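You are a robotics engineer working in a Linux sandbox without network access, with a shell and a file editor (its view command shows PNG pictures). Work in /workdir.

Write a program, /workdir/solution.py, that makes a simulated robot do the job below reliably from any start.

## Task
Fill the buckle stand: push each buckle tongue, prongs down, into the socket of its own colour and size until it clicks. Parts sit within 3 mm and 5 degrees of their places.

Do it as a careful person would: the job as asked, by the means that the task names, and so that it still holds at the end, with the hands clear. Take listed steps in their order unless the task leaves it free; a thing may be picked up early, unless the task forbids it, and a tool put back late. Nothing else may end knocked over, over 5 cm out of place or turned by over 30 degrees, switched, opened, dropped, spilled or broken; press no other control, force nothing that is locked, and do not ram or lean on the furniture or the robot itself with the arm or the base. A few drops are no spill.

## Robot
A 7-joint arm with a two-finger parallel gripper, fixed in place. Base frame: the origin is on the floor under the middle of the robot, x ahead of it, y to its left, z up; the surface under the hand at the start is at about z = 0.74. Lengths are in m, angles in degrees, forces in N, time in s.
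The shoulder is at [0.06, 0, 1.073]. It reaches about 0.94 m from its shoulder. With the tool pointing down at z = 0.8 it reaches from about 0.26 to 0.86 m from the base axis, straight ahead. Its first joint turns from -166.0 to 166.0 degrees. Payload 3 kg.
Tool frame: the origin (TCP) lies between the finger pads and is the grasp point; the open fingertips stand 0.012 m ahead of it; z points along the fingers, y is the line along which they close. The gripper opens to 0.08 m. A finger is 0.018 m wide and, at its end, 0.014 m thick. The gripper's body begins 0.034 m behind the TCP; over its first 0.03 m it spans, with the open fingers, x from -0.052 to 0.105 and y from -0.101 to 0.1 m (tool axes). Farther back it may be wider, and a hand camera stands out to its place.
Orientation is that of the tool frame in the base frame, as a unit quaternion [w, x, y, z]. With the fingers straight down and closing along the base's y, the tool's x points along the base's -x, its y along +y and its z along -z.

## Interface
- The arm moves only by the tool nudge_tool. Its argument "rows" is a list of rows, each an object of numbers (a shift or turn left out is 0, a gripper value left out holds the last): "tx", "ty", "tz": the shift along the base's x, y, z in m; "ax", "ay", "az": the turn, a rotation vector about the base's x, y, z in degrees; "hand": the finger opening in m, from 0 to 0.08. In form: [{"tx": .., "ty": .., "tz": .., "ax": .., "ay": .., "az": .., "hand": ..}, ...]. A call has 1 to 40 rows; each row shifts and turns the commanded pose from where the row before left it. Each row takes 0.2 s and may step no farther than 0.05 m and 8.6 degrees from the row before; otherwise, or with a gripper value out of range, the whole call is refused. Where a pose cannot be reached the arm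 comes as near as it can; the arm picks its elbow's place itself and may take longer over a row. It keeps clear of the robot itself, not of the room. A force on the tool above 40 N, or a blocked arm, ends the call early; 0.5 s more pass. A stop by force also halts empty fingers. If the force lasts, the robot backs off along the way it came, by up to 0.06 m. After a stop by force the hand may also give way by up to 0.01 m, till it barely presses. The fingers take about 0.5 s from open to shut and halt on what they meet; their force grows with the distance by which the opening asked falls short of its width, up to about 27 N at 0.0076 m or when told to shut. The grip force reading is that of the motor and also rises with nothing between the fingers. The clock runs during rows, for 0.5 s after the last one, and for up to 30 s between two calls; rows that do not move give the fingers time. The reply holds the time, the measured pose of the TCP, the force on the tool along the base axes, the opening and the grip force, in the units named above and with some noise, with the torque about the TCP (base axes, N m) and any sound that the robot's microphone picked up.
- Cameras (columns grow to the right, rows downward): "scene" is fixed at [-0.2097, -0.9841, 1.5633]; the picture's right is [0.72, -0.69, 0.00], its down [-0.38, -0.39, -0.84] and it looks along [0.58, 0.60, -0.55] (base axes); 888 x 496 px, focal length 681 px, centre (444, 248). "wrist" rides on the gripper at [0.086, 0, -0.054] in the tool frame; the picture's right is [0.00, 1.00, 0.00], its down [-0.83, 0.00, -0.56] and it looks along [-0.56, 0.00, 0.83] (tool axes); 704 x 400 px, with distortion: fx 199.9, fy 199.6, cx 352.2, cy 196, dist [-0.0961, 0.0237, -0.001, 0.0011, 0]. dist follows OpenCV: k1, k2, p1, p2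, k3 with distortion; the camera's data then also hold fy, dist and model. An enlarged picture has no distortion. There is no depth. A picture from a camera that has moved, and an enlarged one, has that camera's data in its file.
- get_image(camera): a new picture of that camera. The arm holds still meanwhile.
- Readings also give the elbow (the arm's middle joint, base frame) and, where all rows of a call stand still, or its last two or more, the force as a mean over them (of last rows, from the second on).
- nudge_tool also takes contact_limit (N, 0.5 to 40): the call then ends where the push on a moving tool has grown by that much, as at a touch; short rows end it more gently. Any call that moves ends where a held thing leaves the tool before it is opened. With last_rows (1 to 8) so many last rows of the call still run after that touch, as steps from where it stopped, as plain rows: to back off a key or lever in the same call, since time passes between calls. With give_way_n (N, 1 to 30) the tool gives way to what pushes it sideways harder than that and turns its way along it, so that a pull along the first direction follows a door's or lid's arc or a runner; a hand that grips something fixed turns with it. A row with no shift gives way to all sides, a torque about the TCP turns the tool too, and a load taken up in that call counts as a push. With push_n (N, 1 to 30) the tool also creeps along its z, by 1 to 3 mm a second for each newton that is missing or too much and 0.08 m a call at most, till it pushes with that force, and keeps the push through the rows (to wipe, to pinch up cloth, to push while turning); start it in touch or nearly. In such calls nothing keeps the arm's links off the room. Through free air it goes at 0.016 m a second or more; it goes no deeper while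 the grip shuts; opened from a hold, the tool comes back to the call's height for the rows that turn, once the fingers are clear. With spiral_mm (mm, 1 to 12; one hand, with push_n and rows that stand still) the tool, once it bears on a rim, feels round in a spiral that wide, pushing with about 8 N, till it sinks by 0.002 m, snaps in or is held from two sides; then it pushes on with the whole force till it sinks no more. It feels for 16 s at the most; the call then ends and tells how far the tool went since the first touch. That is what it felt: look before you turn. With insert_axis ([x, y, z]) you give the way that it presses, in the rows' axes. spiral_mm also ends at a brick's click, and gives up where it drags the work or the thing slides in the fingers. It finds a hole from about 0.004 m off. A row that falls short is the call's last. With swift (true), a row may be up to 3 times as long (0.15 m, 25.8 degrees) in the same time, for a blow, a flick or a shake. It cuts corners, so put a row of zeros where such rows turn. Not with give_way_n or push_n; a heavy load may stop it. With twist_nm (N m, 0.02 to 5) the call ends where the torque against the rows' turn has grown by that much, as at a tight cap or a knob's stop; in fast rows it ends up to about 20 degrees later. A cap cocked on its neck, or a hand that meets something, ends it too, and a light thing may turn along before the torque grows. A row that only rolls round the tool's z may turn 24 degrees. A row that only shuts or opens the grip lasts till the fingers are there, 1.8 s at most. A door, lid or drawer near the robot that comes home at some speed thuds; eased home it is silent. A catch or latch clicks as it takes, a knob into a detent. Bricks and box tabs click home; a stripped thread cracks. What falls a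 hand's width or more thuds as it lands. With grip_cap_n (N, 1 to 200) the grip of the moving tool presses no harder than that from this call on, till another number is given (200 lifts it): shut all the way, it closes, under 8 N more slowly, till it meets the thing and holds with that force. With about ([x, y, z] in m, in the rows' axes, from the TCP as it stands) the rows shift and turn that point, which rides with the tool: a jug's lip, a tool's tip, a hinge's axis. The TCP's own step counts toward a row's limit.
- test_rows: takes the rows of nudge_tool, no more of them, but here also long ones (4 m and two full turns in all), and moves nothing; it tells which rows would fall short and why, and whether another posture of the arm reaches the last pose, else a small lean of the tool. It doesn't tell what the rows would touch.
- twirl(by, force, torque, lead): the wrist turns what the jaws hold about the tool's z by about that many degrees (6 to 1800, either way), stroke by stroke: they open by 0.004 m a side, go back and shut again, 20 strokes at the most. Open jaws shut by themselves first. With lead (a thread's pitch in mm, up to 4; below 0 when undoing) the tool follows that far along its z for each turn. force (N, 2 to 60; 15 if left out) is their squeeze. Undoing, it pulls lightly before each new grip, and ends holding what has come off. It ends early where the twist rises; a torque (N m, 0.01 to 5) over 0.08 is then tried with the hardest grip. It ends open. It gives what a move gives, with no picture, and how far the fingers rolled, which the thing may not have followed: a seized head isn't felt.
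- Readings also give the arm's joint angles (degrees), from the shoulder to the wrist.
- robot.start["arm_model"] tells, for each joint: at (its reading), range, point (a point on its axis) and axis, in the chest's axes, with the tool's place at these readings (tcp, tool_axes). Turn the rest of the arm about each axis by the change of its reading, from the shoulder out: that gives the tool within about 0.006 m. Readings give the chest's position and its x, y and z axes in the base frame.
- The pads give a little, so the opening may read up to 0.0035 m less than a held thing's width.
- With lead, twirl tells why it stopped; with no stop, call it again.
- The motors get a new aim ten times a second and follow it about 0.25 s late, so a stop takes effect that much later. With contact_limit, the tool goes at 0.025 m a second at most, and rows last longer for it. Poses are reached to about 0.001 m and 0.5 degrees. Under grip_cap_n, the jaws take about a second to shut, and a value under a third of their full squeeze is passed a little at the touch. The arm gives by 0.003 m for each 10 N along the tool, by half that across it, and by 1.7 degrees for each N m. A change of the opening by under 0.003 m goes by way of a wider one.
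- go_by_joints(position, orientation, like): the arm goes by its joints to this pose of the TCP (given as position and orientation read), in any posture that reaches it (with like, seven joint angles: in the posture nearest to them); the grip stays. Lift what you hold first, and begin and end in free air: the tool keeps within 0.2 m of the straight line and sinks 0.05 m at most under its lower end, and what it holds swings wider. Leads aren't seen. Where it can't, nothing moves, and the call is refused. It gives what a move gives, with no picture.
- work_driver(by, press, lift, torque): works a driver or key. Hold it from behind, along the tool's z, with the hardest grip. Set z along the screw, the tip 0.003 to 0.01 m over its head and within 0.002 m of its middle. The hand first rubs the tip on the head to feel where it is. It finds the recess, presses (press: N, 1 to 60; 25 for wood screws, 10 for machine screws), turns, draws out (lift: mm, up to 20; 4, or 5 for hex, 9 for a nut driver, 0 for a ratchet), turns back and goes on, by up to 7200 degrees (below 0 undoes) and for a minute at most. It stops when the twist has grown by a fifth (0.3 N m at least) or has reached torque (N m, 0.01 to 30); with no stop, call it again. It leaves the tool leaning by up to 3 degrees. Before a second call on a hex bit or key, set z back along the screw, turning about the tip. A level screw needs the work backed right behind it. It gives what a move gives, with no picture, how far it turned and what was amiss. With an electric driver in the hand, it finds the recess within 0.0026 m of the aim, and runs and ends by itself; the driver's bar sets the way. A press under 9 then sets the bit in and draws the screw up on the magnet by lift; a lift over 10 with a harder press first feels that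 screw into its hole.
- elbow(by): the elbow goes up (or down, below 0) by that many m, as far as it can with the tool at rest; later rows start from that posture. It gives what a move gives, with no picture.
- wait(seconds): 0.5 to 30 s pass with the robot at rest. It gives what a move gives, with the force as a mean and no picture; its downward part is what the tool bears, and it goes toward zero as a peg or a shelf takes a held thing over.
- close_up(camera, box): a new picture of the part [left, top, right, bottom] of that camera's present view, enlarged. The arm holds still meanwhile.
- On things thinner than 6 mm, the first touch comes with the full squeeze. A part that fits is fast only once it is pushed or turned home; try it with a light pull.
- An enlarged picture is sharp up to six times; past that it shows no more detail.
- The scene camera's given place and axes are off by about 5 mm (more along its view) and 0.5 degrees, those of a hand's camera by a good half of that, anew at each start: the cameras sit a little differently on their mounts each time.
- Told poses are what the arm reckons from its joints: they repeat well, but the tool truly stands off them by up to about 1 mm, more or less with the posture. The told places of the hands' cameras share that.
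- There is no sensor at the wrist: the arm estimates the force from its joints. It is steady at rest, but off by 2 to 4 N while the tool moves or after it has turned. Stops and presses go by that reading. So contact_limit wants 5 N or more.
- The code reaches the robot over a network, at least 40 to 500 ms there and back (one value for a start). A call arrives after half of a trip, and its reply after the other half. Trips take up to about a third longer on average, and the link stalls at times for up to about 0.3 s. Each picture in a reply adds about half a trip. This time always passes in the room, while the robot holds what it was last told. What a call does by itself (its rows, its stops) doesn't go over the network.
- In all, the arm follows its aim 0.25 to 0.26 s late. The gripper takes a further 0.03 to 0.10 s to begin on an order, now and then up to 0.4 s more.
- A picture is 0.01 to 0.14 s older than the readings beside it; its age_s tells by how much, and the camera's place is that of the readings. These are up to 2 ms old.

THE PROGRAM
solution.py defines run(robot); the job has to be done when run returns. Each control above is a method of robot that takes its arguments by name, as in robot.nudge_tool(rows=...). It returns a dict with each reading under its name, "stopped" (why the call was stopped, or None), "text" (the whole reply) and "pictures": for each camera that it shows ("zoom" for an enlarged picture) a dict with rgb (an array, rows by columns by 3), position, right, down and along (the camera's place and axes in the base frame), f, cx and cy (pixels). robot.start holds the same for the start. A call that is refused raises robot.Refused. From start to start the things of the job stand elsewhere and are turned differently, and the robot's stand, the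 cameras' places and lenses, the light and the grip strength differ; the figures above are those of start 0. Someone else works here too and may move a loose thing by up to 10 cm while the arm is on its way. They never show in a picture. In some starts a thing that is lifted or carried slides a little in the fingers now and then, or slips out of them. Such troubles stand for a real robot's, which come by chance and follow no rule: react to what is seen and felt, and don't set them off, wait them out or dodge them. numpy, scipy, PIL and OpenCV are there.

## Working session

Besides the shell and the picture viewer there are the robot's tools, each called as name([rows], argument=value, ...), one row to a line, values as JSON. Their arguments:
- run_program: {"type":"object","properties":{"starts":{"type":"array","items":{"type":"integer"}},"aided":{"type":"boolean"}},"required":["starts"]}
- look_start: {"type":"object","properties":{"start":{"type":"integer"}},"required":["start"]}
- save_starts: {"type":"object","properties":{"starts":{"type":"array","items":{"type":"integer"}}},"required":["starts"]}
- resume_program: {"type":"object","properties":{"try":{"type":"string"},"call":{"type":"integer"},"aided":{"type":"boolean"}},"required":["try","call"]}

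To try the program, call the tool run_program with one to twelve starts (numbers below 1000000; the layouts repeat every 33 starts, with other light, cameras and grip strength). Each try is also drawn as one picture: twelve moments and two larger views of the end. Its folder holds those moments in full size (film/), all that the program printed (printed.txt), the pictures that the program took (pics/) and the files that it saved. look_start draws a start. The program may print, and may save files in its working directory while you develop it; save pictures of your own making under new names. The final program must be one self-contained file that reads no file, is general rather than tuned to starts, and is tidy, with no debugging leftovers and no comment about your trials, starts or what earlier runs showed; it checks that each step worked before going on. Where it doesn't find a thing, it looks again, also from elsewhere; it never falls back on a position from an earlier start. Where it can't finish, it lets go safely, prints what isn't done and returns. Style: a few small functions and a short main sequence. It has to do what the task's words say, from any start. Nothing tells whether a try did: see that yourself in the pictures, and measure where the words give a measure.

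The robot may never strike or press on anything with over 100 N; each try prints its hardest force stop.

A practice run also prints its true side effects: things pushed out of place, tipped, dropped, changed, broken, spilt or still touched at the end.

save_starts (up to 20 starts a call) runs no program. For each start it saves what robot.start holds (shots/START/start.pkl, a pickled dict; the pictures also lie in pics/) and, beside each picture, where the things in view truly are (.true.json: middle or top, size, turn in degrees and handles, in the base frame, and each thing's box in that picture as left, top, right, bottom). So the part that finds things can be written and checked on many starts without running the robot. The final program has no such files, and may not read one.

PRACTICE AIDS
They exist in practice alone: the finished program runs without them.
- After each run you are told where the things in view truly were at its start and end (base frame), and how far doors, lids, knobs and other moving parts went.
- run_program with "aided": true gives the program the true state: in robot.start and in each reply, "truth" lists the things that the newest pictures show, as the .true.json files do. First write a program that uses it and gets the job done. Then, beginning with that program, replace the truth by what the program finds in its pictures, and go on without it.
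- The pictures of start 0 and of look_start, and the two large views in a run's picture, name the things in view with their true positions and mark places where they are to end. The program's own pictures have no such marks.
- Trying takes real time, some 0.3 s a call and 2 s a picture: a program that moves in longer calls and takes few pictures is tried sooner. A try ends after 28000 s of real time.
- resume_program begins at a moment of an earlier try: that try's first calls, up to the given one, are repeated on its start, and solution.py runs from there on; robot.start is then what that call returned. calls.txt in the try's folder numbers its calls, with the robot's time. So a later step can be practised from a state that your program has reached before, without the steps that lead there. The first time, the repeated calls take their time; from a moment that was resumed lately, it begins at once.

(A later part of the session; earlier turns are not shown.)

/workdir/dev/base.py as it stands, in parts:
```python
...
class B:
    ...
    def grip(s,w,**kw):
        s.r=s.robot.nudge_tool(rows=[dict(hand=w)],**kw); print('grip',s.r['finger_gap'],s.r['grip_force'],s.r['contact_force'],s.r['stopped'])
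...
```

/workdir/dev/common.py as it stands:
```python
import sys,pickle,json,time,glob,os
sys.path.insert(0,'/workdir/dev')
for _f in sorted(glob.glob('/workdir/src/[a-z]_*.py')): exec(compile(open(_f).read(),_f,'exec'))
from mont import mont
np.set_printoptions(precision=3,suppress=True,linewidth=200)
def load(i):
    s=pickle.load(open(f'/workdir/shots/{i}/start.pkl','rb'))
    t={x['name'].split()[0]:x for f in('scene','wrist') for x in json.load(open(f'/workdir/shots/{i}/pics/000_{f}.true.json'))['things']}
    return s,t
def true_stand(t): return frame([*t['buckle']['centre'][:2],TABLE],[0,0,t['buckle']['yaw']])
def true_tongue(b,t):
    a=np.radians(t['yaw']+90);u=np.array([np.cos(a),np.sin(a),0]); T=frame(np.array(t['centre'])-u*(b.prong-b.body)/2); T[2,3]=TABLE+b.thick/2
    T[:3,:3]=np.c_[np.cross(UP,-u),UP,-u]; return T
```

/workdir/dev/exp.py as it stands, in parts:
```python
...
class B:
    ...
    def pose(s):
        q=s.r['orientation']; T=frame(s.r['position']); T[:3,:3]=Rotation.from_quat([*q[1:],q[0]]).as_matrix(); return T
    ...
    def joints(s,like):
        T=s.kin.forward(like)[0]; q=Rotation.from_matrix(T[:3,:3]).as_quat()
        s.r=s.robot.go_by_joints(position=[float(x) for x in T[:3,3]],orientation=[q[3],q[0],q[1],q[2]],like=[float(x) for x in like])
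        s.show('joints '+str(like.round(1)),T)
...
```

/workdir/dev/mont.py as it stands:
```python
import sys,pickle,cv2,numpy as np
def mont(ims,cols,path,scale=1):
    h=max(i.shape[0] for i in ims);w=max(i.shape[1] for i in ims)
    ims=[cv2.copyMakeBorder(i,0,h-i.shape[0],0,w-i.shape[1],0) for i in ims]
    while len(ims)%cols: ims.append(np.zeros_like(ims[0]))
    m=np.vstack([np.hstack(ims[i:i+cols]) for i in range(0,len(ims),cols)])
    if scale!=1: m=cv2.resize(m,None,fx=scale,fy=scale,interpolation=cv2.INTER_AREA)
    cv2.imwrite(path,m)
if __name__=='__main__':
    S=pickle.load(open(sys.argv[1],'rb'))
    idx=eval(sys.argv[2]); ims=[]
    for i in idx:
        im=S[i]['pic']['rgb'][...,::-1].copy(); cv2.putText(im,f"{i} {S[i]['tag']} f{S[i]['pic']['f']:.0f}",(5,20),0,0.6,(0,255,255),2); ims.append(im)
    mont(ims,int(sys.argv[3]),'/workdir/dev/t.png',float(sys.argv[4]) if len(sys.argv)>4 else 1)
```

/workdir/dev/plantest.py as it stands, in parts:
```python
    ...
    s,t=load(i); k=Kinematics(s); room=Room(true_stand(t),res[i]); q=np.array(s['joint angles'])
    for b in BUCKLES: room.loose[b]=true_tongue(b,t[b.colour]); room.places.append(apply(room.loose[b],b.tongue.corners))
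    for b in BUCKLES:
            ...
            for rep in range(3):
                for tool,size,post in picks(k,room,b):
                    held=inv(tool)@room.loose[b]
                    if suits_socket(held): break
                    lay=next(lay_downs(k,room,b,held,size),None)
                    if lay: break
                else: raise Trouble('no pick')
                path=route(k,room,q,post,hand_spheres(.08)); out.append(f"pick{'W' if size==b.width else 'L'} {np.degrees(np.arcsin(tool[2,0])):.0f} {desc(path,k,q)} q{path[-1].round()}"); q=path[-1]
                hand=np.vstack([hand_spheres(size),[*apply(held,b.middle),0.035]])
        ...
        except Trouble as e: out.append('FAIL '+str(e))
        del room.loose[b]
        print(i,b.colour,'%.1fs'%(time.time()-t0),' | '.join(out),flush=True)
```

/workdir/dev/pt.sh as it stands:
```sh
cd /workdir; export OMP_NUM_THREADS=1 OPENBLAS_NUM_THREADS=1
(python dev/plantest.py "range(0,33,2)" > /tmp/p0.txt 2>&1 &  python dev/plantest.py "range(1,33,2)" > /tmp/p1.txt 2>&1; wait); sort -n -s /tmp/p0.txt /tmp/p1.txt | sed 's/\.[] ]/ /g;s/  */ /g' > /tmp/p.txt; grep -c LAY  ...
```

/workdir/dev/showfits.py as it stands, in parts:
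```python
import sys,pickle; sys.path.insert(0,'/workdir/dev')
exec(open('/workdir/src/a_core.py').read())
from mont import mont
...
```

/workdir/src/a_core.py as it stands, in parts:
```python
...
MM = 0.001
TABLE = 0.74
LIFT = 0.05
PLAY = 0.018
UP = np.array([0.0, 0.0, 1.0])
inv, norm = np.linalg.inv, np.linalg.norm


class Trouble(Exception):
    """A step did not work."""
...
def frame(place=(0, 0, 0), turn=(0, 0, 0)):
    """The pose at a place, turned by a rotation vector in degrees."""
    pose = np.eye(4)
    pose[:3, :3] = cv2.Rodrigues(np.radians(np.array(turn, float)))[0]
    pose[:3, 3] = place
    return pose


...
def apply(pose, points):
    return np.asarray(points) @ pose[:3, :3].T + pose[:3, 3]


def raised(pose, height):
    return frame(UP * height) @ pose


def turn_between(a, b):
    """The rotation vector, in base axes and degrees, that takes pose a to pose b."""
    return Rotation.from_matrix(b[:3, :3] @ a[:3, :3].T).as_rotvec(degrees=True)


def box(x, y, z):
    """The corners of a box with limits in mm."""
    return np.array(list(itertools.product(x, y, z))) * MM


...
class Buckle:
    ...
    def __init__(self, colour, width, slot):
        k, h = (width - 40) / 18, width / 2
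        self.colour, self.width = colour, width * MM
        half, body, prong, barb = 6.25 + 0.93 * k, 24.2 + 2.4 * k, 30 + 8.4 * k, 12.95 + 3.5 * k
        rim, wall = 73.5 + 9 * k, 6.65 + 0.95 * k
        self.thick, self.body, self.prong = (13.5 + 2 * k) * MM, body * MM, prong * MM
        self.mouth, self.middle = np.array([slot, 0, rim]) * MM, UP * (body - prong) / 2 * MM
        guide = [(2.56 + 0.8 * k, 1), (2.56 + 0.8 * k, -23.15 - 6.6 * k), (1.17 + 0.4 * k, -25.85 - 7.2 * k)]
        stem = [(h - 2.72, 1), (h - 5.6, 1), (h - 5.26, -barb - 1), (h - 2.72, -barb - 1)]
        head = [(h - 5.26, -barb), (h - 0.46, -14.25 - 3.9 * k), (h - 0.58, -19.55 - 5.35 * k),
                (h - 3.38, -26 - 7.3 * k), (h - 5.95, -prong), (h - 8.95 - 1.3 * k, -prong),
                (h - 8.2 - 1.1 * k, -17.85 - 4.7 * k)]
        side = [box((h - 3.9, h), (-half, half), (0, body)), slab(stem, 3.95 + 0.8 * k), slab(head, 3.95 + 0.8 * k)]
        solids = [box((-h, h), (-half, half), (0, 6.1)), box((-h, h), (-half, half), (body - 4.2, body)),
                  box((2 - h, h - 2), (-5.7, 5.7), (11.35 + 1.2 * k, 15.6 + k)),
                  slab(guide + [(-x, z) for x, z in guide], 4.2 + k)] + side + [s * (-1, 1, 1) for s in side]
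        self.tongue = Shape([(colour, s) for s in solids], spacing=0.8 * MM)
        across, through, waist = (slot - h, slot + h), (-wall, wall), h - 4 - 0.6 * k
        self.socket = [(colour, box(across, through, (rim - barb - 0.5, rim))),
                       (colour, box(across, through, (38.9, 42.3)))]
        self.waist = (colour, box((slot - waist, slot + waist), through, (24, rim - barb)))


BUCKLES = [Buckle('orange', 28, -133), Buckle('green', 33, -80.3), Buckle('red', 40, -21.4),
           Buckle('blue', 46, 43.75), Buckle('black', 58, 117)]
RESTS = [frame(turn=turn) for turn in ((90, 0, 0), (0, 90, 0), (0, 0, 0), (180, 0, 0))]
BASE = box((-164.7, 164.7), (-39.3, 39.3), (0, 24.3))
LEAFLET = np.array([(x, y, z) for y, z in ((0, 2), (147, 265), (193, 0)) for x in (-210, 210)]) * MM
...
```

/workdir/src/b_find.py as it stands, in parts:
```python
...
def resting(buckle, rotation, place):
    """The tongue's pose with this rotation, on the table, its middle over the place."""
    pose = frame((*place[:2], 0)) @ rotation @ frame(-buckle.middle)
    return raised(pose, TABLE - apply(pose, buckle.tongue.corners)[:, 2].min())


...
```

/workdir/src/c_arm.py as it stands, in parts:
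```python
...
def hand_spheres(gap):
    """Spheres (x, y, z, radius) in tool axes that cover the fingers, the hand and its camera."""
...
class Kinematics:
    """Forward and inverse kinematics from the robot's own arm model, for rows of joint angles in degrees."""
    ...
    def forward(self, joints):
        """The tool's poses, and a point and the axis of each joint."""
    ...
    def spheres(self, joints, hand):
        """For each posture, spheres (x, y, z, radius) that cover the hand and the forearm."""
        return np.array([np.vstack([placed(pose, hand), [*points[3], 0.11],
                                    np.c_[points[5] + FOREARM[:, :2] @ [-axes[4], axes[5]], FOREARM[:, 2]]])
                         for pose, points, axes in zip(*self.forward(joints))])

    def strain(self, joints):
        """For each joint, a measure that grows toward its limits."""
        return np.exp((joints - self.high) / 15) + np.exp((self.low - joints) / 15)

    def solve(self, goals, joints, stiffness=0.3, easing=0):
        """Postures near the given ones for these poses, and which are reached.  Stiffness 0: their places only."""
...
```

```bash
cd /workdir; cat > src/d_plan.py <<'EOF'
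# ---------------------------------------------------------------- planning

class Room:
    """Where things are, and how far the arm is from them."""

    def __init__(self, stand, leaflet):
        self.stand, self.leaflet, self.loose, self.filled, self.seen_table = stand, leaflet, {}, [], []

    def fixtures(self):
        return [(self.leaflet, LEAFLET), (self.stand, BASE)] + [(self.stand, b.column(b in self.filled)) for b in BUCKLES]

    def clearance(self, skip=None, sunk=0):
        """A function that gives the least distance of spheres from the table, the wall and all things but one."""
        solids = self.fixtures() + [(self.leaflet, WALL), (frame(UP * (TABLE - sunk)), TABLE_TOP)]
        solids += [(pose, b.tongue.corners) for b, pose in self.loose.items() if b is not skip]
        around = np.array([d for d in itertools.product((-1, 0, 1), repeat=3) if any(d)] + [(0, -263, 147)])
        normals = np.array([around / norm(around, axis=1)[:, None] @ pose[:3, :3].T for pose, _ in solids])
        extents = np.array([(apply(*solid) @ n.T).max(0) for solid, n in zip(solids, normals)])
        return lambda spheres: ((np.tensordot(spheres[..., :3], normals, (-1, -1)) - extents).max(-1).min(-1)
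                                - spheres[..., 3]).min(-1)

    def exposure(self, places):
        """How far places lie beyond the known table top, or too near the stand or leaflet to put a thing down."""
        outlines = [apply(*solid) for solid in self.fixtures()[:2]]
        beyond = [(np.c_[places[:, :2], np.ones(len(places))] @ ConvexHull(outline[:, :2]).equations.T).max(1)
                  for outline in outlines + [np.vstack(outlines + self.seen_table)]]
        return np.max([0.05 - beyond[0], 0.05 - beyond[1], beyond[2] - 0.01], axis=0).clip(0)

    def seat(self, buckle, held):
        """The tongue's pose in its socket, turned so that the hand that holds it is on the robot's side."""
        seat = self.stand @ frame(buckle.mouth)
        outward = (seat @ inv(held))[:2, 2] @ self.leaflet[:2, 1] > 0
        return seat if outward else seat @ frame(turn=UP * 180)


def suits_socket(held):
    """Whether a tongue with this pose in the hand can be put in with the hand leaning and its camera below."""
    lean = np.degrees(np.arctan2(-held[2, 2], -held[0, 2]))
    return abs(held[1, 0]) > 0.99 and 27 < lean < 58


def grasp(buckle, pose, skew, lean):
    """The tool pose that grips a resting tongue, and the size between the fingers.

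    With no skew the fingers close on the sides of its body.  A positive lean lifts the camera.
    """
    across = pose[:3, 0] if abs(pose[2, 0]) < 0.7 else pose[:3, 1]
    centre = apply(pose, UP * buckle.body / 2 if abs(np.cos(np.radians(skew))) > 0.8 else buckle.middle)
    tool = frame(centre, UP * (skew + np.degrees(np.arctan2(across[1], across[0])) + 90)) @ frame(turn=(180, 0, 0))
    points = apply(inv(tool) @ pose, buckle.tongue.points)
    between = points[np.abs(points[:, 0]) < 0.013, 1]
    tool = tool @ frame((0, (between.max() + between.min()) / 2, 0), (0, lean, 0)) @ frame(UP * -0.008)
    lowest = apply(tool, box((-9, 9), (0,), (12,)))[:, 2].min()
    return raised(tool, max(0, TABLE + 1.5 * MM - lowest)), np.ptp(between)


def approaches(model, room, buckle, tool, size, margin):
    """The postures above a tool pose from which the open hand can come straight down to it."""
    hand, clearance = hand_spheres(min(size + PLAY, 0.08)), room.clearance(buckle, margin - 0.002)
    if size > 0.073 or min(clearance(placed(raised(tool, up), hand)) for up in (0, LIFT / 2, LIFT)) < margin:
        return []
    return [joints for joints in model.postures(tool, raised(tool, LIFT))
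            if clearance(model.spheres(model.solve(tool, joints[None])[0], hand)) >= margin]


def picks(model, room, buckle, pose, skews=SKEWS, margins=(0.012, 0.007, 0.003)):
    """Ways to pick the tongue up as (tool pose, size, postures); first those that need no second grip."""
    ways = [grasp(buckle, pose, skew + side, lean) for skew in skews for lean in LEANS for side in (0, 180)]
    direct = [way for way in ways if suits_socket(inv(way[0]) @ pose)]
    trials = [(way, 0.007) for way in direct] + [(way, margin) for margin in margins for way in ways]
    for (tool, size), margin in trials:
        postures = approaches(model, room, buckle, tool, size, margin)
        if postures:
            yield tool, size, postures


def lay_down(model, room, buckle, held, size):
    """A tool pose, and the postures above it, that lays the held tongue where it can be gripped for its socket."""
    spots = apply(room.leaflet, box(range(-420, 421, 30), range(-280, -99, 20), (0,)))
    spots = [spot for spot in spots[room.exposure(spots) == 0]
             if all(norm(spot - apply(pose, b.middle)) > 0.085 for b, pose in room.loose.items() if b is not buckle)]
    here, heading = room.loose[buckle][:3, 3], turn_between(np.eye(4), room.leaflet)[2]
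    spots.sort(key=lambda spot: 0.3 * norm(spot - here) + abs(norm(spot[:2]) - 0.62))
    for spot, turn in itertools.product(spots, (0, 30, -30, 60, -60, 90, -90)):
        flat = resting(buckle, frame(turn=UP * (heading + turn)) @ RESTS[0], spot)
        tool = min((flat @ frame(turn=UP * flip) @ inv(held) for flip in (0, 180)), key=lambda tool: tool[2, 2])
        if approaches(model, room, buckle, *grasp(buckle, flat, 0, 45), 0.02):
            postures = approaches(model, room, buckle, tool, min(size, 0.073), 0.012)
            if postures:
                return tool, postures
    return None


def route(model, room, start, goals, hand, carried=None):
    """The postures on the best clear way from the start to one of the goals.  It is low and over open table."""
    clearance, ways = room.clearance(skip=carried), []
    for goal, up, back in itertools.product(goals, (0, 0.04, 0.08, 0.14, 0.22), (0, 0.05, 0.1, 0.16)):
        ends = model.forward(np.array([start, goal]))[0]
        count = 2 + int(max(np.abs(goal - start).max() / 40, norm((ends[1] - ends[0])[:3, 3]) / 0.15))
        stops = frame(UP * up - room.leaflet[:3, 1] * back) @ np.linspace(*ends, count)
        cost = up + 0.3 * back + np.abs(goal - start).sum() / 1500 + 0.3 * model.strain(goal).sum()
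        ways.append((cost + (10 * room.exposure(stops[:, :3, 3]).mean() if carried else 0), goal, stops))
    for _, goal, stops in sorted(ways, key=lambda way: way[0]):
        stops[:, :3, :3] = np.eye(3)
        path = np.vstack([start, model.solve(stops, np.linspace(start, goal, len(stops)), stiffness=0)[0], goal])
        path = path[np.r_[True, np.abs(np.diff(path, axis=0)).max(1) > 0.5]]
        samples = np.vstack([start] + [np.linspace(a, b, 7)[1:] for a, b in zip(path, path[1:])])
        gaps, gone = clearance(model.spheres(samples, hand)), np.arange(len(samples)) * MM - 2 * MM
        if (gaps >= np.minimum(0.02, np.minimum(gaps[0] + gone, gaps[-1] + gone[::-1]))).all():
            return path[1:]
    raise Trouble('there is no clear way')


EOF
python - <<'EOF'
s=open('/workdir/src/a_core.py').read()
s=s.replace('''def raised(''','''def placed(pose, spheres):
    return np.c_[apply(pose, spheres[:, :3]), spheres[:, 3]]


def raised(''',1)
s=s.replace('''PLAY = 0.018
''','''PLAY = 0.018
LEANS = (45, 38, 32, 0, 15, 25, -15, -25, 52)
SKEWS = (0, 90, 15, -15, 75, -75, 30, -30, 60, -60, 45, -45)
''')
s=s.replace('''(24, rim - barb)))
''','''(24, rim - barb)))

    def column(self, filled):
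        """The corners of a box around the socket, and around its tongue once that is in."""
        half, top = self.width / 2 / MM, (self.mouth[2] + self.body * filled) / MM
        return box((-half, half), (-8, 8), (0, top)) + self.mouth * (1, 0, 0)
''')
s=s.replace('''ICONS =''','''WALL = box((-2000, 2000), (195, 500), (-700, 1500))
TABLE_TOP = box((-2000, 2000), (-2000, 2000), (-100, 0))
ICONS =''')
open('/workdir/src/a_core.py','w').write(s)
s=open('/workdir/dev/plantest.py').read()
s=s.replace("picks(k,room,b)","picks(k,room,b,room.loose[b])").replace("next(lay_downs(k,room,b,held,size),None)","lay_down(k,room,b,held,size)").replace('room.places','room.seen_table').replace("del room.loose[b]","del room.loose[b]; room.filled.append(b)")
s=s.replace("pick{'W' if size==b.width else 'L'} ","pick sk{np.degrees(np.arccos(min(1,abs(held[1,0])))):.0f} cl{room.clearance(b,.1)(placed(tool,hand_spheres(size+PLAY)))*1000:.0f} ")
open('/workdir/dev/plantest.py','w').write(s)
EOF
time bash dev/pt.sh; grep LAY /tmp/p.txt
```

```text
22
6
4 green 0.1s pick sk0 cl106 45 n5 h0.11 dq182 q[ 38 11 -6 156 -134 34 -12 | FAIL there is no clear way
4 red 0.1s pick sk0 cl35 45 n8 h0.07 dq231 q[-42 36 -0 113 97 30 47 | FAIL there is no clear way
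28 red 0.1s pick sk0 cl15 32 n6 h0.12 dq150 q[ 18 28 -10 124 -116 5 -47 | FAIL there is no clear way
28 blue 0.1s pick sk0 cl79 45 n6 h0.07 dq61 q[ 79 26 3 131 -91 41 -35 | FAIL there is no clear way
28 black 0.5s pick sk0 cl21 45 n3 h0.07 dq91 q[ 52 19 0 139 -0 66 0 | LAY 0.38 n5 h0.07 dq59 | pick sk0 cl106 45 n3 h0.07 dq110 q[ -1 36 -0 112 51 61 36 | FAIL there is no clear way
30 red 3.2s FAIL no pick
1 orange 1.7s pick sk90 cl23 45 n5 h0.25 dq166 q[ 15 71 -11 56 -44 18 -110 | LAY 0.23 n4 h0.11 dq71 | pick sk0 cl34 45 n5 h0.07 dq191 q[ 6 37 -2 110 77 44 47 | ins(4) n5 h0.12 dq173 q[ 31 32 -9 111 116 17 -125 
2 red 2.1s pick sk75 cl50 45 n8 h0.12 dq239 q[-96 73 4 47 48 58 79 | LAY 0.22 n4 h0.11 dq46 | pick sk0 cl70 45 n2 h0.07 dq62 q[-92 33 -7 119 94 38 43 | ins(2) n5 h0.13 dq192 q[ -49 11 -19 141 137 21 -149 
3 blue 0.5s pick sk90 cl48 45 n7 h0.17 dq173 q[ 26 46 -3 93 -50 61 -48 | LAY 0.04 n1 h0.07 dq28 | pick sk0 cl43 45 n2 h0.07 dq77 q[ 20 32 -1 120 -99 31 -41 | ins(2) n8 h0.14 dq232 q[ 17 17 -21 132 133 19 -140 
6 blue 0.6s pick sk0 cl21 38 n5 h0.21 dq115 q[ 49 59 -3 65 -7 93 -14 | LAY 0.06 n4 h0.11 dq48 | pick sk0 cl99 45 n3 h0.07 dq112 q[ 54 30 0 123 -82 42 -39 | ins(5) n7 h0.14 dq176 q[ 15 27 -1 117 94 26 -123 
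7 red 0.5s pick sk90 cl16 0 n6 h0.16 dq150 q[ 33 71 0 45 -0 65 -93 | LAY 0.23 n4 h0.06 dq78 | pick sk0 cl78 45 n4 h0.07 dq150 q[ 68 30 -31 130 148 27 37 | ins(2) n5 h0.13 dq167 q[ 106 28 -46 129 146 17 -130 
11 red 0.5s pick sk90 cl55 45 n6 h0.12 dq148 q[22 64 -3 64 64 46 76 | LAY 0.25 n4 h0.11 dq43 | pick sk0 cl69 45 n3 h0.07 dq97 q[ 32 26 -10 130 134 27 29 | ins(4) n5 h0.17 dq115 q[126 48 -58 123 141 6 -85 
11 blue 0.4s pick sk90 cl36 38 n7 h0.13 dq164 q[ 83 68 -10 51 -23 84 -50 | LAY 0.12 n4 h0.11 dq43 | pick sk0 cl87 45 n3 h0.07 dq93 q[ 63 30 10 124 -125 27 -36 | ins(3) n4 h0.14 dq160 q[ 73 18 -24 128 -148 10 -195 
12 blue 0.7s pick sk30 cl17 45 n7 h0.13 dq174 q[ 91 60 -33 85 -34 20 -86 | LAY 0.21 n4 h0.29 dq65 | pick sk0 cl49 45 n2 h0.07 dq41 q[ 40 30 22 126 -141 26 -36 | ins(2) n10 h0.18 dq287 q[ 90 22 -45 133 146 18 -135 
17 orange 1.2s pick sk90 cl25 45 n6 h0.25 dq113 q[-55 60 12 75 -92 12 -90 | LAY 0.28 n4 h0.11 dq49 | pick sk0 cl59 45 n5 h0.07 dq196 q[-35 32 1 119 86 38 43 | ins(4) n6 h0.16 dq152 q[ 40 43 -39 109 139 9 -109 
17 red 1.2s pick sk15 cl23 15 n9 h0.16 dq253 q[ -37 61 7 67 -17 39 -149 | LAY 0.24 n4 h0.11 dq59 | pick sk0 cl25 45 n5 h0.07 dq186 q[-15 29 -10 124 132 25 34 | ins(4) n6 h0.17 dq154 q[ 18 35 -28 111 133 12 -120 
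17 blue 0.4s pick sk0 cl13 0 n7 h0.17 dq163 q[ -15 62 28 67 -30 58 -183 | LAY 0.21 n4 h0.11 dq59 | pick sk0 cl102 45 n4 h0.07 dq127 q[ -42 34 42 132 -150 29 -44 | ins(5) n4 h0.14 dq138 q[ -67 45 43 108 -130 6 94 
18 red 5.7s pick sk0 cl4 25 n6 h0.16 dq148 q[ -6 75 27 50 -25 36 -190 | LAY 0.31 n5 h0.15 dq80 | pick sk0 cl32 45 n6 h0.07 dq200 q[ -8 28 19 127 128 20 20 | ins(4) n4 h0.13 dq150 q[ 29 24 -9 122 111 23 -130 
21 red 1.8s pick sk15 cl14 15 n6 h0.16 dq160 q[ -53 66 27 64 -29 42 -181 | LAY 0.26 n4 h0.15 dq63 | pick sk0 cl100 45 n6 h0.07 dq216 q[-89 37 44 127 84 14 37 | ins(4) n5 h0.13 dq172 q[ -12 21 -11 128 119 22 -135 
22 blue 0.4s pick sk0 cl48 0 n7 h0.21 dq166 q[ -63 67 40 64 -42 62 -198 | LAY 0.21 n4 h0.11 dq61 | pick sk0 cl58 45 n4 h0.07 dq127 q[ -94 40 48 130 -151 28 -53 | ins(4) n9 h0.18 dq263 q[ -56 25 -9 120 112 21 -128 
23 red 0.8s pick sk0 cl15 15 n5 h0.11 dq181 q[ -24 68 40 67 -40 44 -193 | LAY 0.27 n4 h0.11 dq63 | pick sk0 cl27 45 n3 h0.07 dq93 q[ -63 59 60 130 -150 27 -86 | ins(2) n5 h0.13 dq168 q[ -55 50 61 127 -140 10 82 
24 blue 0.4s pick sk0 cl28 0 n6 h0.17 dq154 q[ 50 56 19 74 -20 53 -170 | LAY 0.17 n4 h0.11 dq46 | pick sk0 cl78 45 n3 h0.07 dq117 q[ 50 29 15 125 -135 26 -34 | ins(4) n7 h0.14 dq260 q[ 56 26 -14 118 125 15 -130 
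26 red 0.4s pick sk0 cl21 15 n6 h0.16 dq132 q[-36 58 -0 65 -1 72 -2 | LAY 0.15 n4 h0.11 dq48 | pick sk0 cl40 45 n4 h0.07 dq125 q[-39 27 -4 128 111 32 35 | ins(5) n5 h0.13 dq173 q[ -29 15 3 135 106 27 -139 
27 orange 2.0s pick sk90 cl17 38 n4 h0.23 dq149 q[ -44 61 2 79 -20 3 -162 | LAY 0.39 n6 h0.11 dq123 | pick sk0 cl47 45 n3 h0.07 dq102 q[ -46 32 29 127 -141 27 -40 | ins(5) n9 h0.16 dq250 q[ -20 37 -8 104 109 16 -118 
27 blue 0.7s pick sk90 cl26 45 n4 h0.11 dq158 q[ 27 61 -31 82 -35 23 -86 | LAY 0.23 n4 h0.15 dq36 | pick sk0 cl41 45 n5 h0.07 dq191 q[ 27 34 -33 126 147 25 42 | ins(5) n5 h0.14 dq161 q[ 14 34 -25 110 130 11 -118 
28 black 0.5s pick sk0 cl21 45 n3 h0.07 dq91 q[ 52 19 0 139 -0 66 0 | LAY 0.38 n5 h0.07 dq59 | pick sk0 cl106 45 n3 h0.07 dq110 q[ -1 36 -0 112 51 61 36 | FAIL there is no clear way
30 blue 1.4s pick sk0 cl17 45 n6 h0.20 dq129 q[-29 65 -4 54 -3 105 -9 | LAY 0.04 n3 h0.11 dq19 | pick sk0 cl30 45 n4 h0.07 dq144 q[ -61 36 29 120 -139 25 -46 | ins(2) n10 h0.18 dq282 q[ -15 19 -35 133 143 18 -140 
32 red 0.7s pick sk15 cl13 45 n7 h0.12 dq177 q[ -5 69 6 65 -40 1 -148 | LAY 0.31 n7 h0.11 dq184 | pick sk0 cl29 45 n1 h0.07 dq19 q[ -6 26 5 130 109 30 32 | ins(3) n5 h0.13 dq170 q[ 33 20 -15 128 127 20 -138 
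real	0m31.055s
user	0m57.829s
sys	0m0.446s
```

```bash
cd /workdir; cat > dev/t3.py <<'EOF'
exec(open('/workdir/dev/common.py').read())
res=pickle.load(open('dev/leaflets.pkl','rb'))
for i in [4,28,2,14]:
    s,t=load(i); k=Kinematics(s); room=Room(true_stand(t),res[i])
    for b in BUCKLES:
      for lean in (45,38,32,52):
        L=true_tongue(b,t[b.colour]); held=inv(grasp(b,L,0,lean)[0])@L; seat=room.seat(b,held); tool=seat@inv(held)
        out=[]
        for back in (0,.04,.07):
            front=raised(seat@frame(seat[:3,:3].T@(tool[:3,2]*(-back,-back,0)/norm(tool[:2,2]))),b.prong+.008)@inv(held)
            out.append(len(k.postures(tool,raised(tool,.05),front)))
        print(i,b.colour,lean,norm(tool[:2,3]-[.06,0]).round(2),out,np.round(k.postures(tool)[:2]).tolist())
i=30; s,t=load(i); k=Kinematics(s); room=Room(true_stand(t),res[i]); b=BUCKLES[2]; L=true_tongue(b,t['red']); room.filled=BUCKLES[:2]; print(apply(inv(room.leaflet),L[:3,3]))
cl=room.clearance(b,.02)
for lean in (60,52,45,38,32,25):
  row=[]
  for skew in range(-75,76,5):
    tool,size=grasp(b,L,skew,lean); h=hand_spheres(min(.08,size+PLAY)); ps=k.postures(tool,raised(tool,.05))
    row.append('%4d'%(1000*max(cl(k.spheres(k.solve(tool,np.array(ps))[0],h)))) if ps else '   .')
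  print(lean,*row)
EOF
python dev/t3.py | sed 's/\.0//g'
```

```text
4 orange 45 0.52 [2, 2, 1] [[80, 56, -63, 136, 151, 25, -94], [-3, 20, 4, 134, -158, 20, -195]]
4 orange 38 0.52 [1, 1, 1] [[-30, 22, 30, 139, -158, 34, -203], [92, 77, -67, 139, 158, 34, -79]]
4 orange 32 0.52 [0, 0, 0] []
4 orange 52 0.52 [3, 3, 2] [[68, 42, -54, 132, 142, 15, -100], [-72, 48, 65, 139, -132, 38, 105]]
4 green 45 0.51 [1, 1, 0] [[70, 47, -62, 138, 153, 27, -110], [-88, 61, 69, 143, -146, 44, 98]]
4 green 38 0.51 [0, 0, 0] [[91, 85, -68, 144, 158, 45, -75], [-91, 69, 69, 145, -158, 50, 99]]
4 green 32 0.51 [0, 0, 0] []
4 green 52 0.51 [2, 2, 1] [[58, 36, -52, 134, 144, 17, -112], [-79, 47, 64, 139, -134, 33, 101]]
4 red 45 0.51 [2, 1, 0] [[52, 33, -55, 138, 154, 26, -129], [-96, 61, 68, 141, -147, 37, 93]]
4 red 38 0.51 [1, 0, 0] [[75, 66, -69, 144, 158, 46, -100], [-104, 79, 69, 145, -158, 46, 83]]
4 red 32 0.51 [0, 0, 0] []
4 red 52 0.51 [2, 2, 1] [[42, 29, -45, 134, 143, 17, -125], [-87, 46, 63, 138, -135, 27, 96]]
4 blue 45 0.52 [2, 1, 1] [[27, 24, -41, 137, 149, 25, -142], [-102, 61, 67, 138, -146, 29, 86]]
4 blue 38 0.52 [1, 1, 1] [[27, 24, -42, 140, 157, 34, -150], [-109, 75, 68, 140, -157, 35, 81]]
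4 blue 32 0.52 [0, 0, 0] []
4 blue 52 0.52 [2, 2, 2] [[21, 24, -33, 134, 138, 16, -133], [-92, 46, 61, 135, -135, 20, 89]]
4 black 45 0.53 [2, 2, 1] [[3, 21, -27, 134, 138, 25, -144], [-107, 60, 64, 132, -143, 20, 78]]
4 black 38 0.53 [2, 1, 2] [[1, 21, -27, 137, 146, 33, -153], [-28, 19, 1, 136, 149, 28, -164]]
4 black 32 0.53 [2, 1, 2] [[-9, 20, -19, 139, 151, 40, -161], [-37, 19, 8, 138, 152, 36, -170]]
4 black 52 0.53 [3, 3, 3] [[-1, 21, -21, 132, 127, 17, -133], [-96, 46, 56, 130, -131, 11, 80]]
28 orange 45 0.52 [2, 2, 2] [[88, 24, -28, 132, -147, 17, -187], [138, 60, -62, 132, 147, 16, -79]]
28 orange 38 0.52 [2, 2, 1] [[90, 23, -28, 136, -148, 27, -184], [146, 75, -64, 134, 155, 21, -71]]
28 orange 32 0.52 [2, 1, 1] [[93, 24, -29, 139, -148, 35, -181], [154, 90, -64, 135, 158, 24, -58]]
28 orange 52 0.52 [3, 2, 2] [[127, 46, -54, 129, 139, 9, -83], [88, 26, -31, 128, -146, 6, -188]]
28 green 45 0.5 [2, 2, 1] [[67, 19, -14, 136, -154, 20, -189], [135, 58, -64, 137, 151, 22, -88]]
28 green 38 0.5 [1, 1, 1] [[70, 19, -15, 140, -156, 30, -186], [144, 74, -66, 140, 158, 28, -77]]
28 green 32 0.5 [1, 1, 1] [[77, 19, -20, 143, -157, 38, -181]]
28 green 52 0.5 [3, 2, 2] [[123, 43, -56, 134, 143, 13, -94], [70, 21, -19, 131, -152, 9, -191]]
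28 red 45 0.49 [2, 1, 0] [[127, 51, -65, 141, 153, 26, -101], [20, 18, 23, 140, -158, 23, -202]]
28 red 38 0.49 [0, 0, 0] [[143, 81, -67, 145, 158, 39, -75], [-44, 70, 70, 150, -158, 56, 100]]
28 red 32 0.49 [0, 0, 0] []
28 red 52 0.49 [3, 2, 1] [[115, 37, -57, 137, 146, 16, -107], [-34, 47, 68, 144, -133, 38, 104]]
28 blue 45 0.49 [1, 0, 0] [[111, 37, -62, 142, 155, 27, -124], [-49, 58, 70, 146, -148, 40, 97]]
28 blue 38 0.49 [0, 0, 0] []
28 blue 32 0.49 [0, 0, 0] []
28 blue 52 0.49 [2, 1, 0] [[99, 29, -52, 138, 147, 17, -123], [-43, 46, 67, 143, -136, 31, 98]]
28 black 45 0.49 [1, 1, 0] [[80, 21, -46, 141, 153, 25, -145], [-60, 62, 70, 144, -146, 33, 85]]
28 black 38 0.49 [1, 0, 0] [[94, 28, -58, 146, 158, 37, -142], [-67, 76, 69, 146, -157, 38, 80]]
28 black 32 0.49 [0, 0, 0] []
28 black 52 0.49 [2, 1, 1] [[74, 20, -38, 138, 143, 16, -136], [-50, 45, 65, 140, -136, 22, 91]]
2 orange 45 0.54 [2, 2, 2] [[-4, 33, -46, 132, 150, 26, -132], [-132, 58, 64, 133, -147, 30, 94]]
2 orange 38 0.54 [2, 1, 1] [[7, 40, -55, 136, 158, 37, -131], [-138, 70, 66, 136, -158, 37, 91]]
2 orange 32 0.54 [0, 0, 0] []
2 orange 52 0.54 [2, 2, 2] [[-12, 30, -37, 128, 138, 16, -124], [-122, 46, 57, 130, -134, 21, 94]]
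2 green 45 0.55 [2, 2, 2] [[-21, 29, -36, 131, 145, 25, -138], [-136, 58, 62, 130, -146, 24, 89]]
2 green 38 0.55 [2, 2, 1] [[-19, 29, -39, 134, 154, 34, -146], [-143, 71, 66, 132, -157, 30, 86]]
2 green 32 0.55 [0, 0, 0] []
2 green 52 0.55 [2, 2, 2] [[-27, 28, -29, 128, 133, 16, -128], [-126, 46, 54, 127, -134, 16, 89]]
2 red 45 0.57 [2, 2, 2] [[-38, 27, -27, 128, 137, 25, -140], [-139, 58, 60, 125, -144, 17, 83]]
2 red 38 0.57 [2, 2, 1] [[-40, 26, -26, 131, 146, 33, -150], [-147, 71, 65, 127, -154, 22, 80]]
2 red 32 0.57 [1, 1, 1] [[-48, 25, -20, 133, 151, 40, -158], [-156, 89, 67, 129, -158, 27, 65]]
2 red 52 0.57 [4, 4, 4] [[-41, 27, -21, 126, 124, 17, -128], [-128, 46, 50, 123, -130, 9, 82]]
2 blue 45 0.59 [3, 3, 3] [[-59, 27, -12, 124, 127, 23, -140], [-140, 57, 56, 119, -138, 8, 75]]
2 blue 38 0.59 [2, 2, 1] [[-59, 26, -15, 127, 136, 32, -149], [-148, 70, 63, 120, -149, 13, 73]]
2 blue 32 0.59 [3, 1, 1] [[-66, 26, -10, 129, 141, 38, -157], [-154, 82, 66, 121, -156, 16, 69]]
2 blue 52 0.59 [6, 6, 6] [[-60, 27, -9, 123, 113, 16, -126], [-128, 46, 43, 117, -122, 1, 70]]
2 black 45 0.62 [4, 4, 5] [[-70, 29, -8, 119, 114, 24, -133], [-120, 43, 29, 126, -48, -21, -3]]
2 black 38 0.62 [4, 3, 3] [[-71, 29, -9, 121, 123, 32, -143], [-129, 50, 39, 129, -33, -26, -26]]
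2 black 32 0.62 [4, 3, 2] [[-81, 29, -1, 122, 129, 36, -153], [-143, 66, 59, 132, -6, -27, -67]]
2 black 52 0.62 [6, 6, 6] [[-70, 29, -7, 119, 99, 19, -118], [-126, 44, 35, 120, -74, -7, 21]]
14 orange 45 0.57 [2, 2, 2] [[36, 34, -41, 127, 147, 24, -131], [-83, 60, 62, 128, -144, 28, 90]]
14 orange 38 0.57 [2, 2, 1] [[39, 36, -45, 130, 157, 33, -139], [-90, 72, 66, 131, -156, 34, 88]]
14 orange 32 0.57 [0, 0, 0] []
14 orange 52 0.57 [2, 2, 2] [[27, 32, -32, 124, 134, 15, -123], [-73, 48, 54, 125, -131, 19, 90]]
14 green 45 0.58 [2, 2, 2] [[20, 31, -32, 126, 141, 24, -136], [-87, 60, 61, 125, -143, 22, 85]]
14 green 38 0.58 [2, 2, 2] [[22, 31, -36, 129, 151, 33, -144], [-95, 73, 66, 127, -154, 28, 82]]
14 green 32 0.58 [1, 1, 1] [[14, 29, -29, 131, 157, 39, -155]]
14 green 52 0.58 [3, 3, 2] [[14, 30, -25, 123, 128, 15, -125], [-76, 48, 51, 122, -129, 14, 84]]
14 red 45 0.59 [2, 2, 2] [[-1, 28, -18, 123, 134, 22, -140], [-90, 60, 58, 120, -139, 15, 77]]
14 red 38 0.59 [2, 2, 2] [[0, 28, -21, 126, 143, 31, -149], [-98, 73, 64, 122, -150, 20, 75]]
14 red 32 0.59 [2, 2, 2] [[-4, 28, -18, 128, 148, 38, -156], [-103, 85, 67, 123, -158, 23, 71]]
14 red 52 0.59 [4, 4, 4] [[2, 29, -19, 122, 119, 16, -123], [-78, 48, 47, 118, -123, 7, 75]]
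14 blue 45 0.62 [4, 4, 4] [[-15, 30, -11, 119, 123, 22, -136], [-90, 59, 54, 114, -131, 6, 68]]
14 blue 38 0.62 [2, 2, 2] [[-15, 29, -12, 121, 133, 30, -146], [-99, 72, 62, 115, -143, 12, 67]]
14 blue 32 0.62 [2, 2, 2] [[-22, 29, -7, 123, 138, 36, -155], [-104, 83, 66, 115, -151, 14, 63]]
14 blue 52 0.62 [5, 4, 4] [[-15, 30, -8, 118, 107, 16, -121], [-75, 46, 38, 114, -110, -2, 60]]
14 black 45 0.65 [5, 6, 5] [[-25, 32, -7, 114, 109, 24, -129], [-83, 55, 41, 106, -110, -6, 50]]
14 black 38 0.65 [5, 4, 4] [[-26, 32, -8, 115, 120, 31, -140], [-51, 34, 19, 113, 118, 20, -149]]
14 black 32 0.65 [3, 3, 3] [[-37, 32, 2, 116, 126, 33, -151], [-87, 60, 46, 124, -30, -26, -36]]
14 black 52 0.65 [5, 5, 5] [[-24, 32, -7, 114, 94, 19, -113], [-50, 34, 22, 114, 83, 7, -112]]
[0.271 04  007]
60    .    .    .    .    .    .  -70  -66  -64  -59  -58  -53  -48  -40  -33  -25  -17  -10  -10   -9   -5   -2    1   -2    0    .    .    .    .    .    .
52    .    .    .    .    .    .  -65  -59  -61  -54  -57  -52  -48  -40  -33  -25  -18  -10  -10   -9   -6   -2    1   -3    0    .    .    .    .    .    .
45    .    .    .    .    .    .  -62  -54  -60  -51  -53  -50  -48  -41  -34  -26  -19  -11   -9   -8   -7   -3    0   -3    .    .    .    .    .    .    .
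38    .    .    .    .    .    .    .  -53  -60  -51  -48  -51  -48  -42  -35  -28  -21  -16  -12   -8   -7   -4   -1    .    .    .    .    .    .    .    .
32    .    .    .    .    .    .    .    .  -53  -52  -45  -47  -46  -44  -37  -30  -23  -16   -9   -8   -7   -6   -2    .    .    .    .    .    .    .    .
25    .    .    .    .    .    .    .    .    .  -48  -48  -42  -46  -45  -40  -34  -27  -20  -12   -7   -7    .    .    .    .    .    .    .    .    .    .
```

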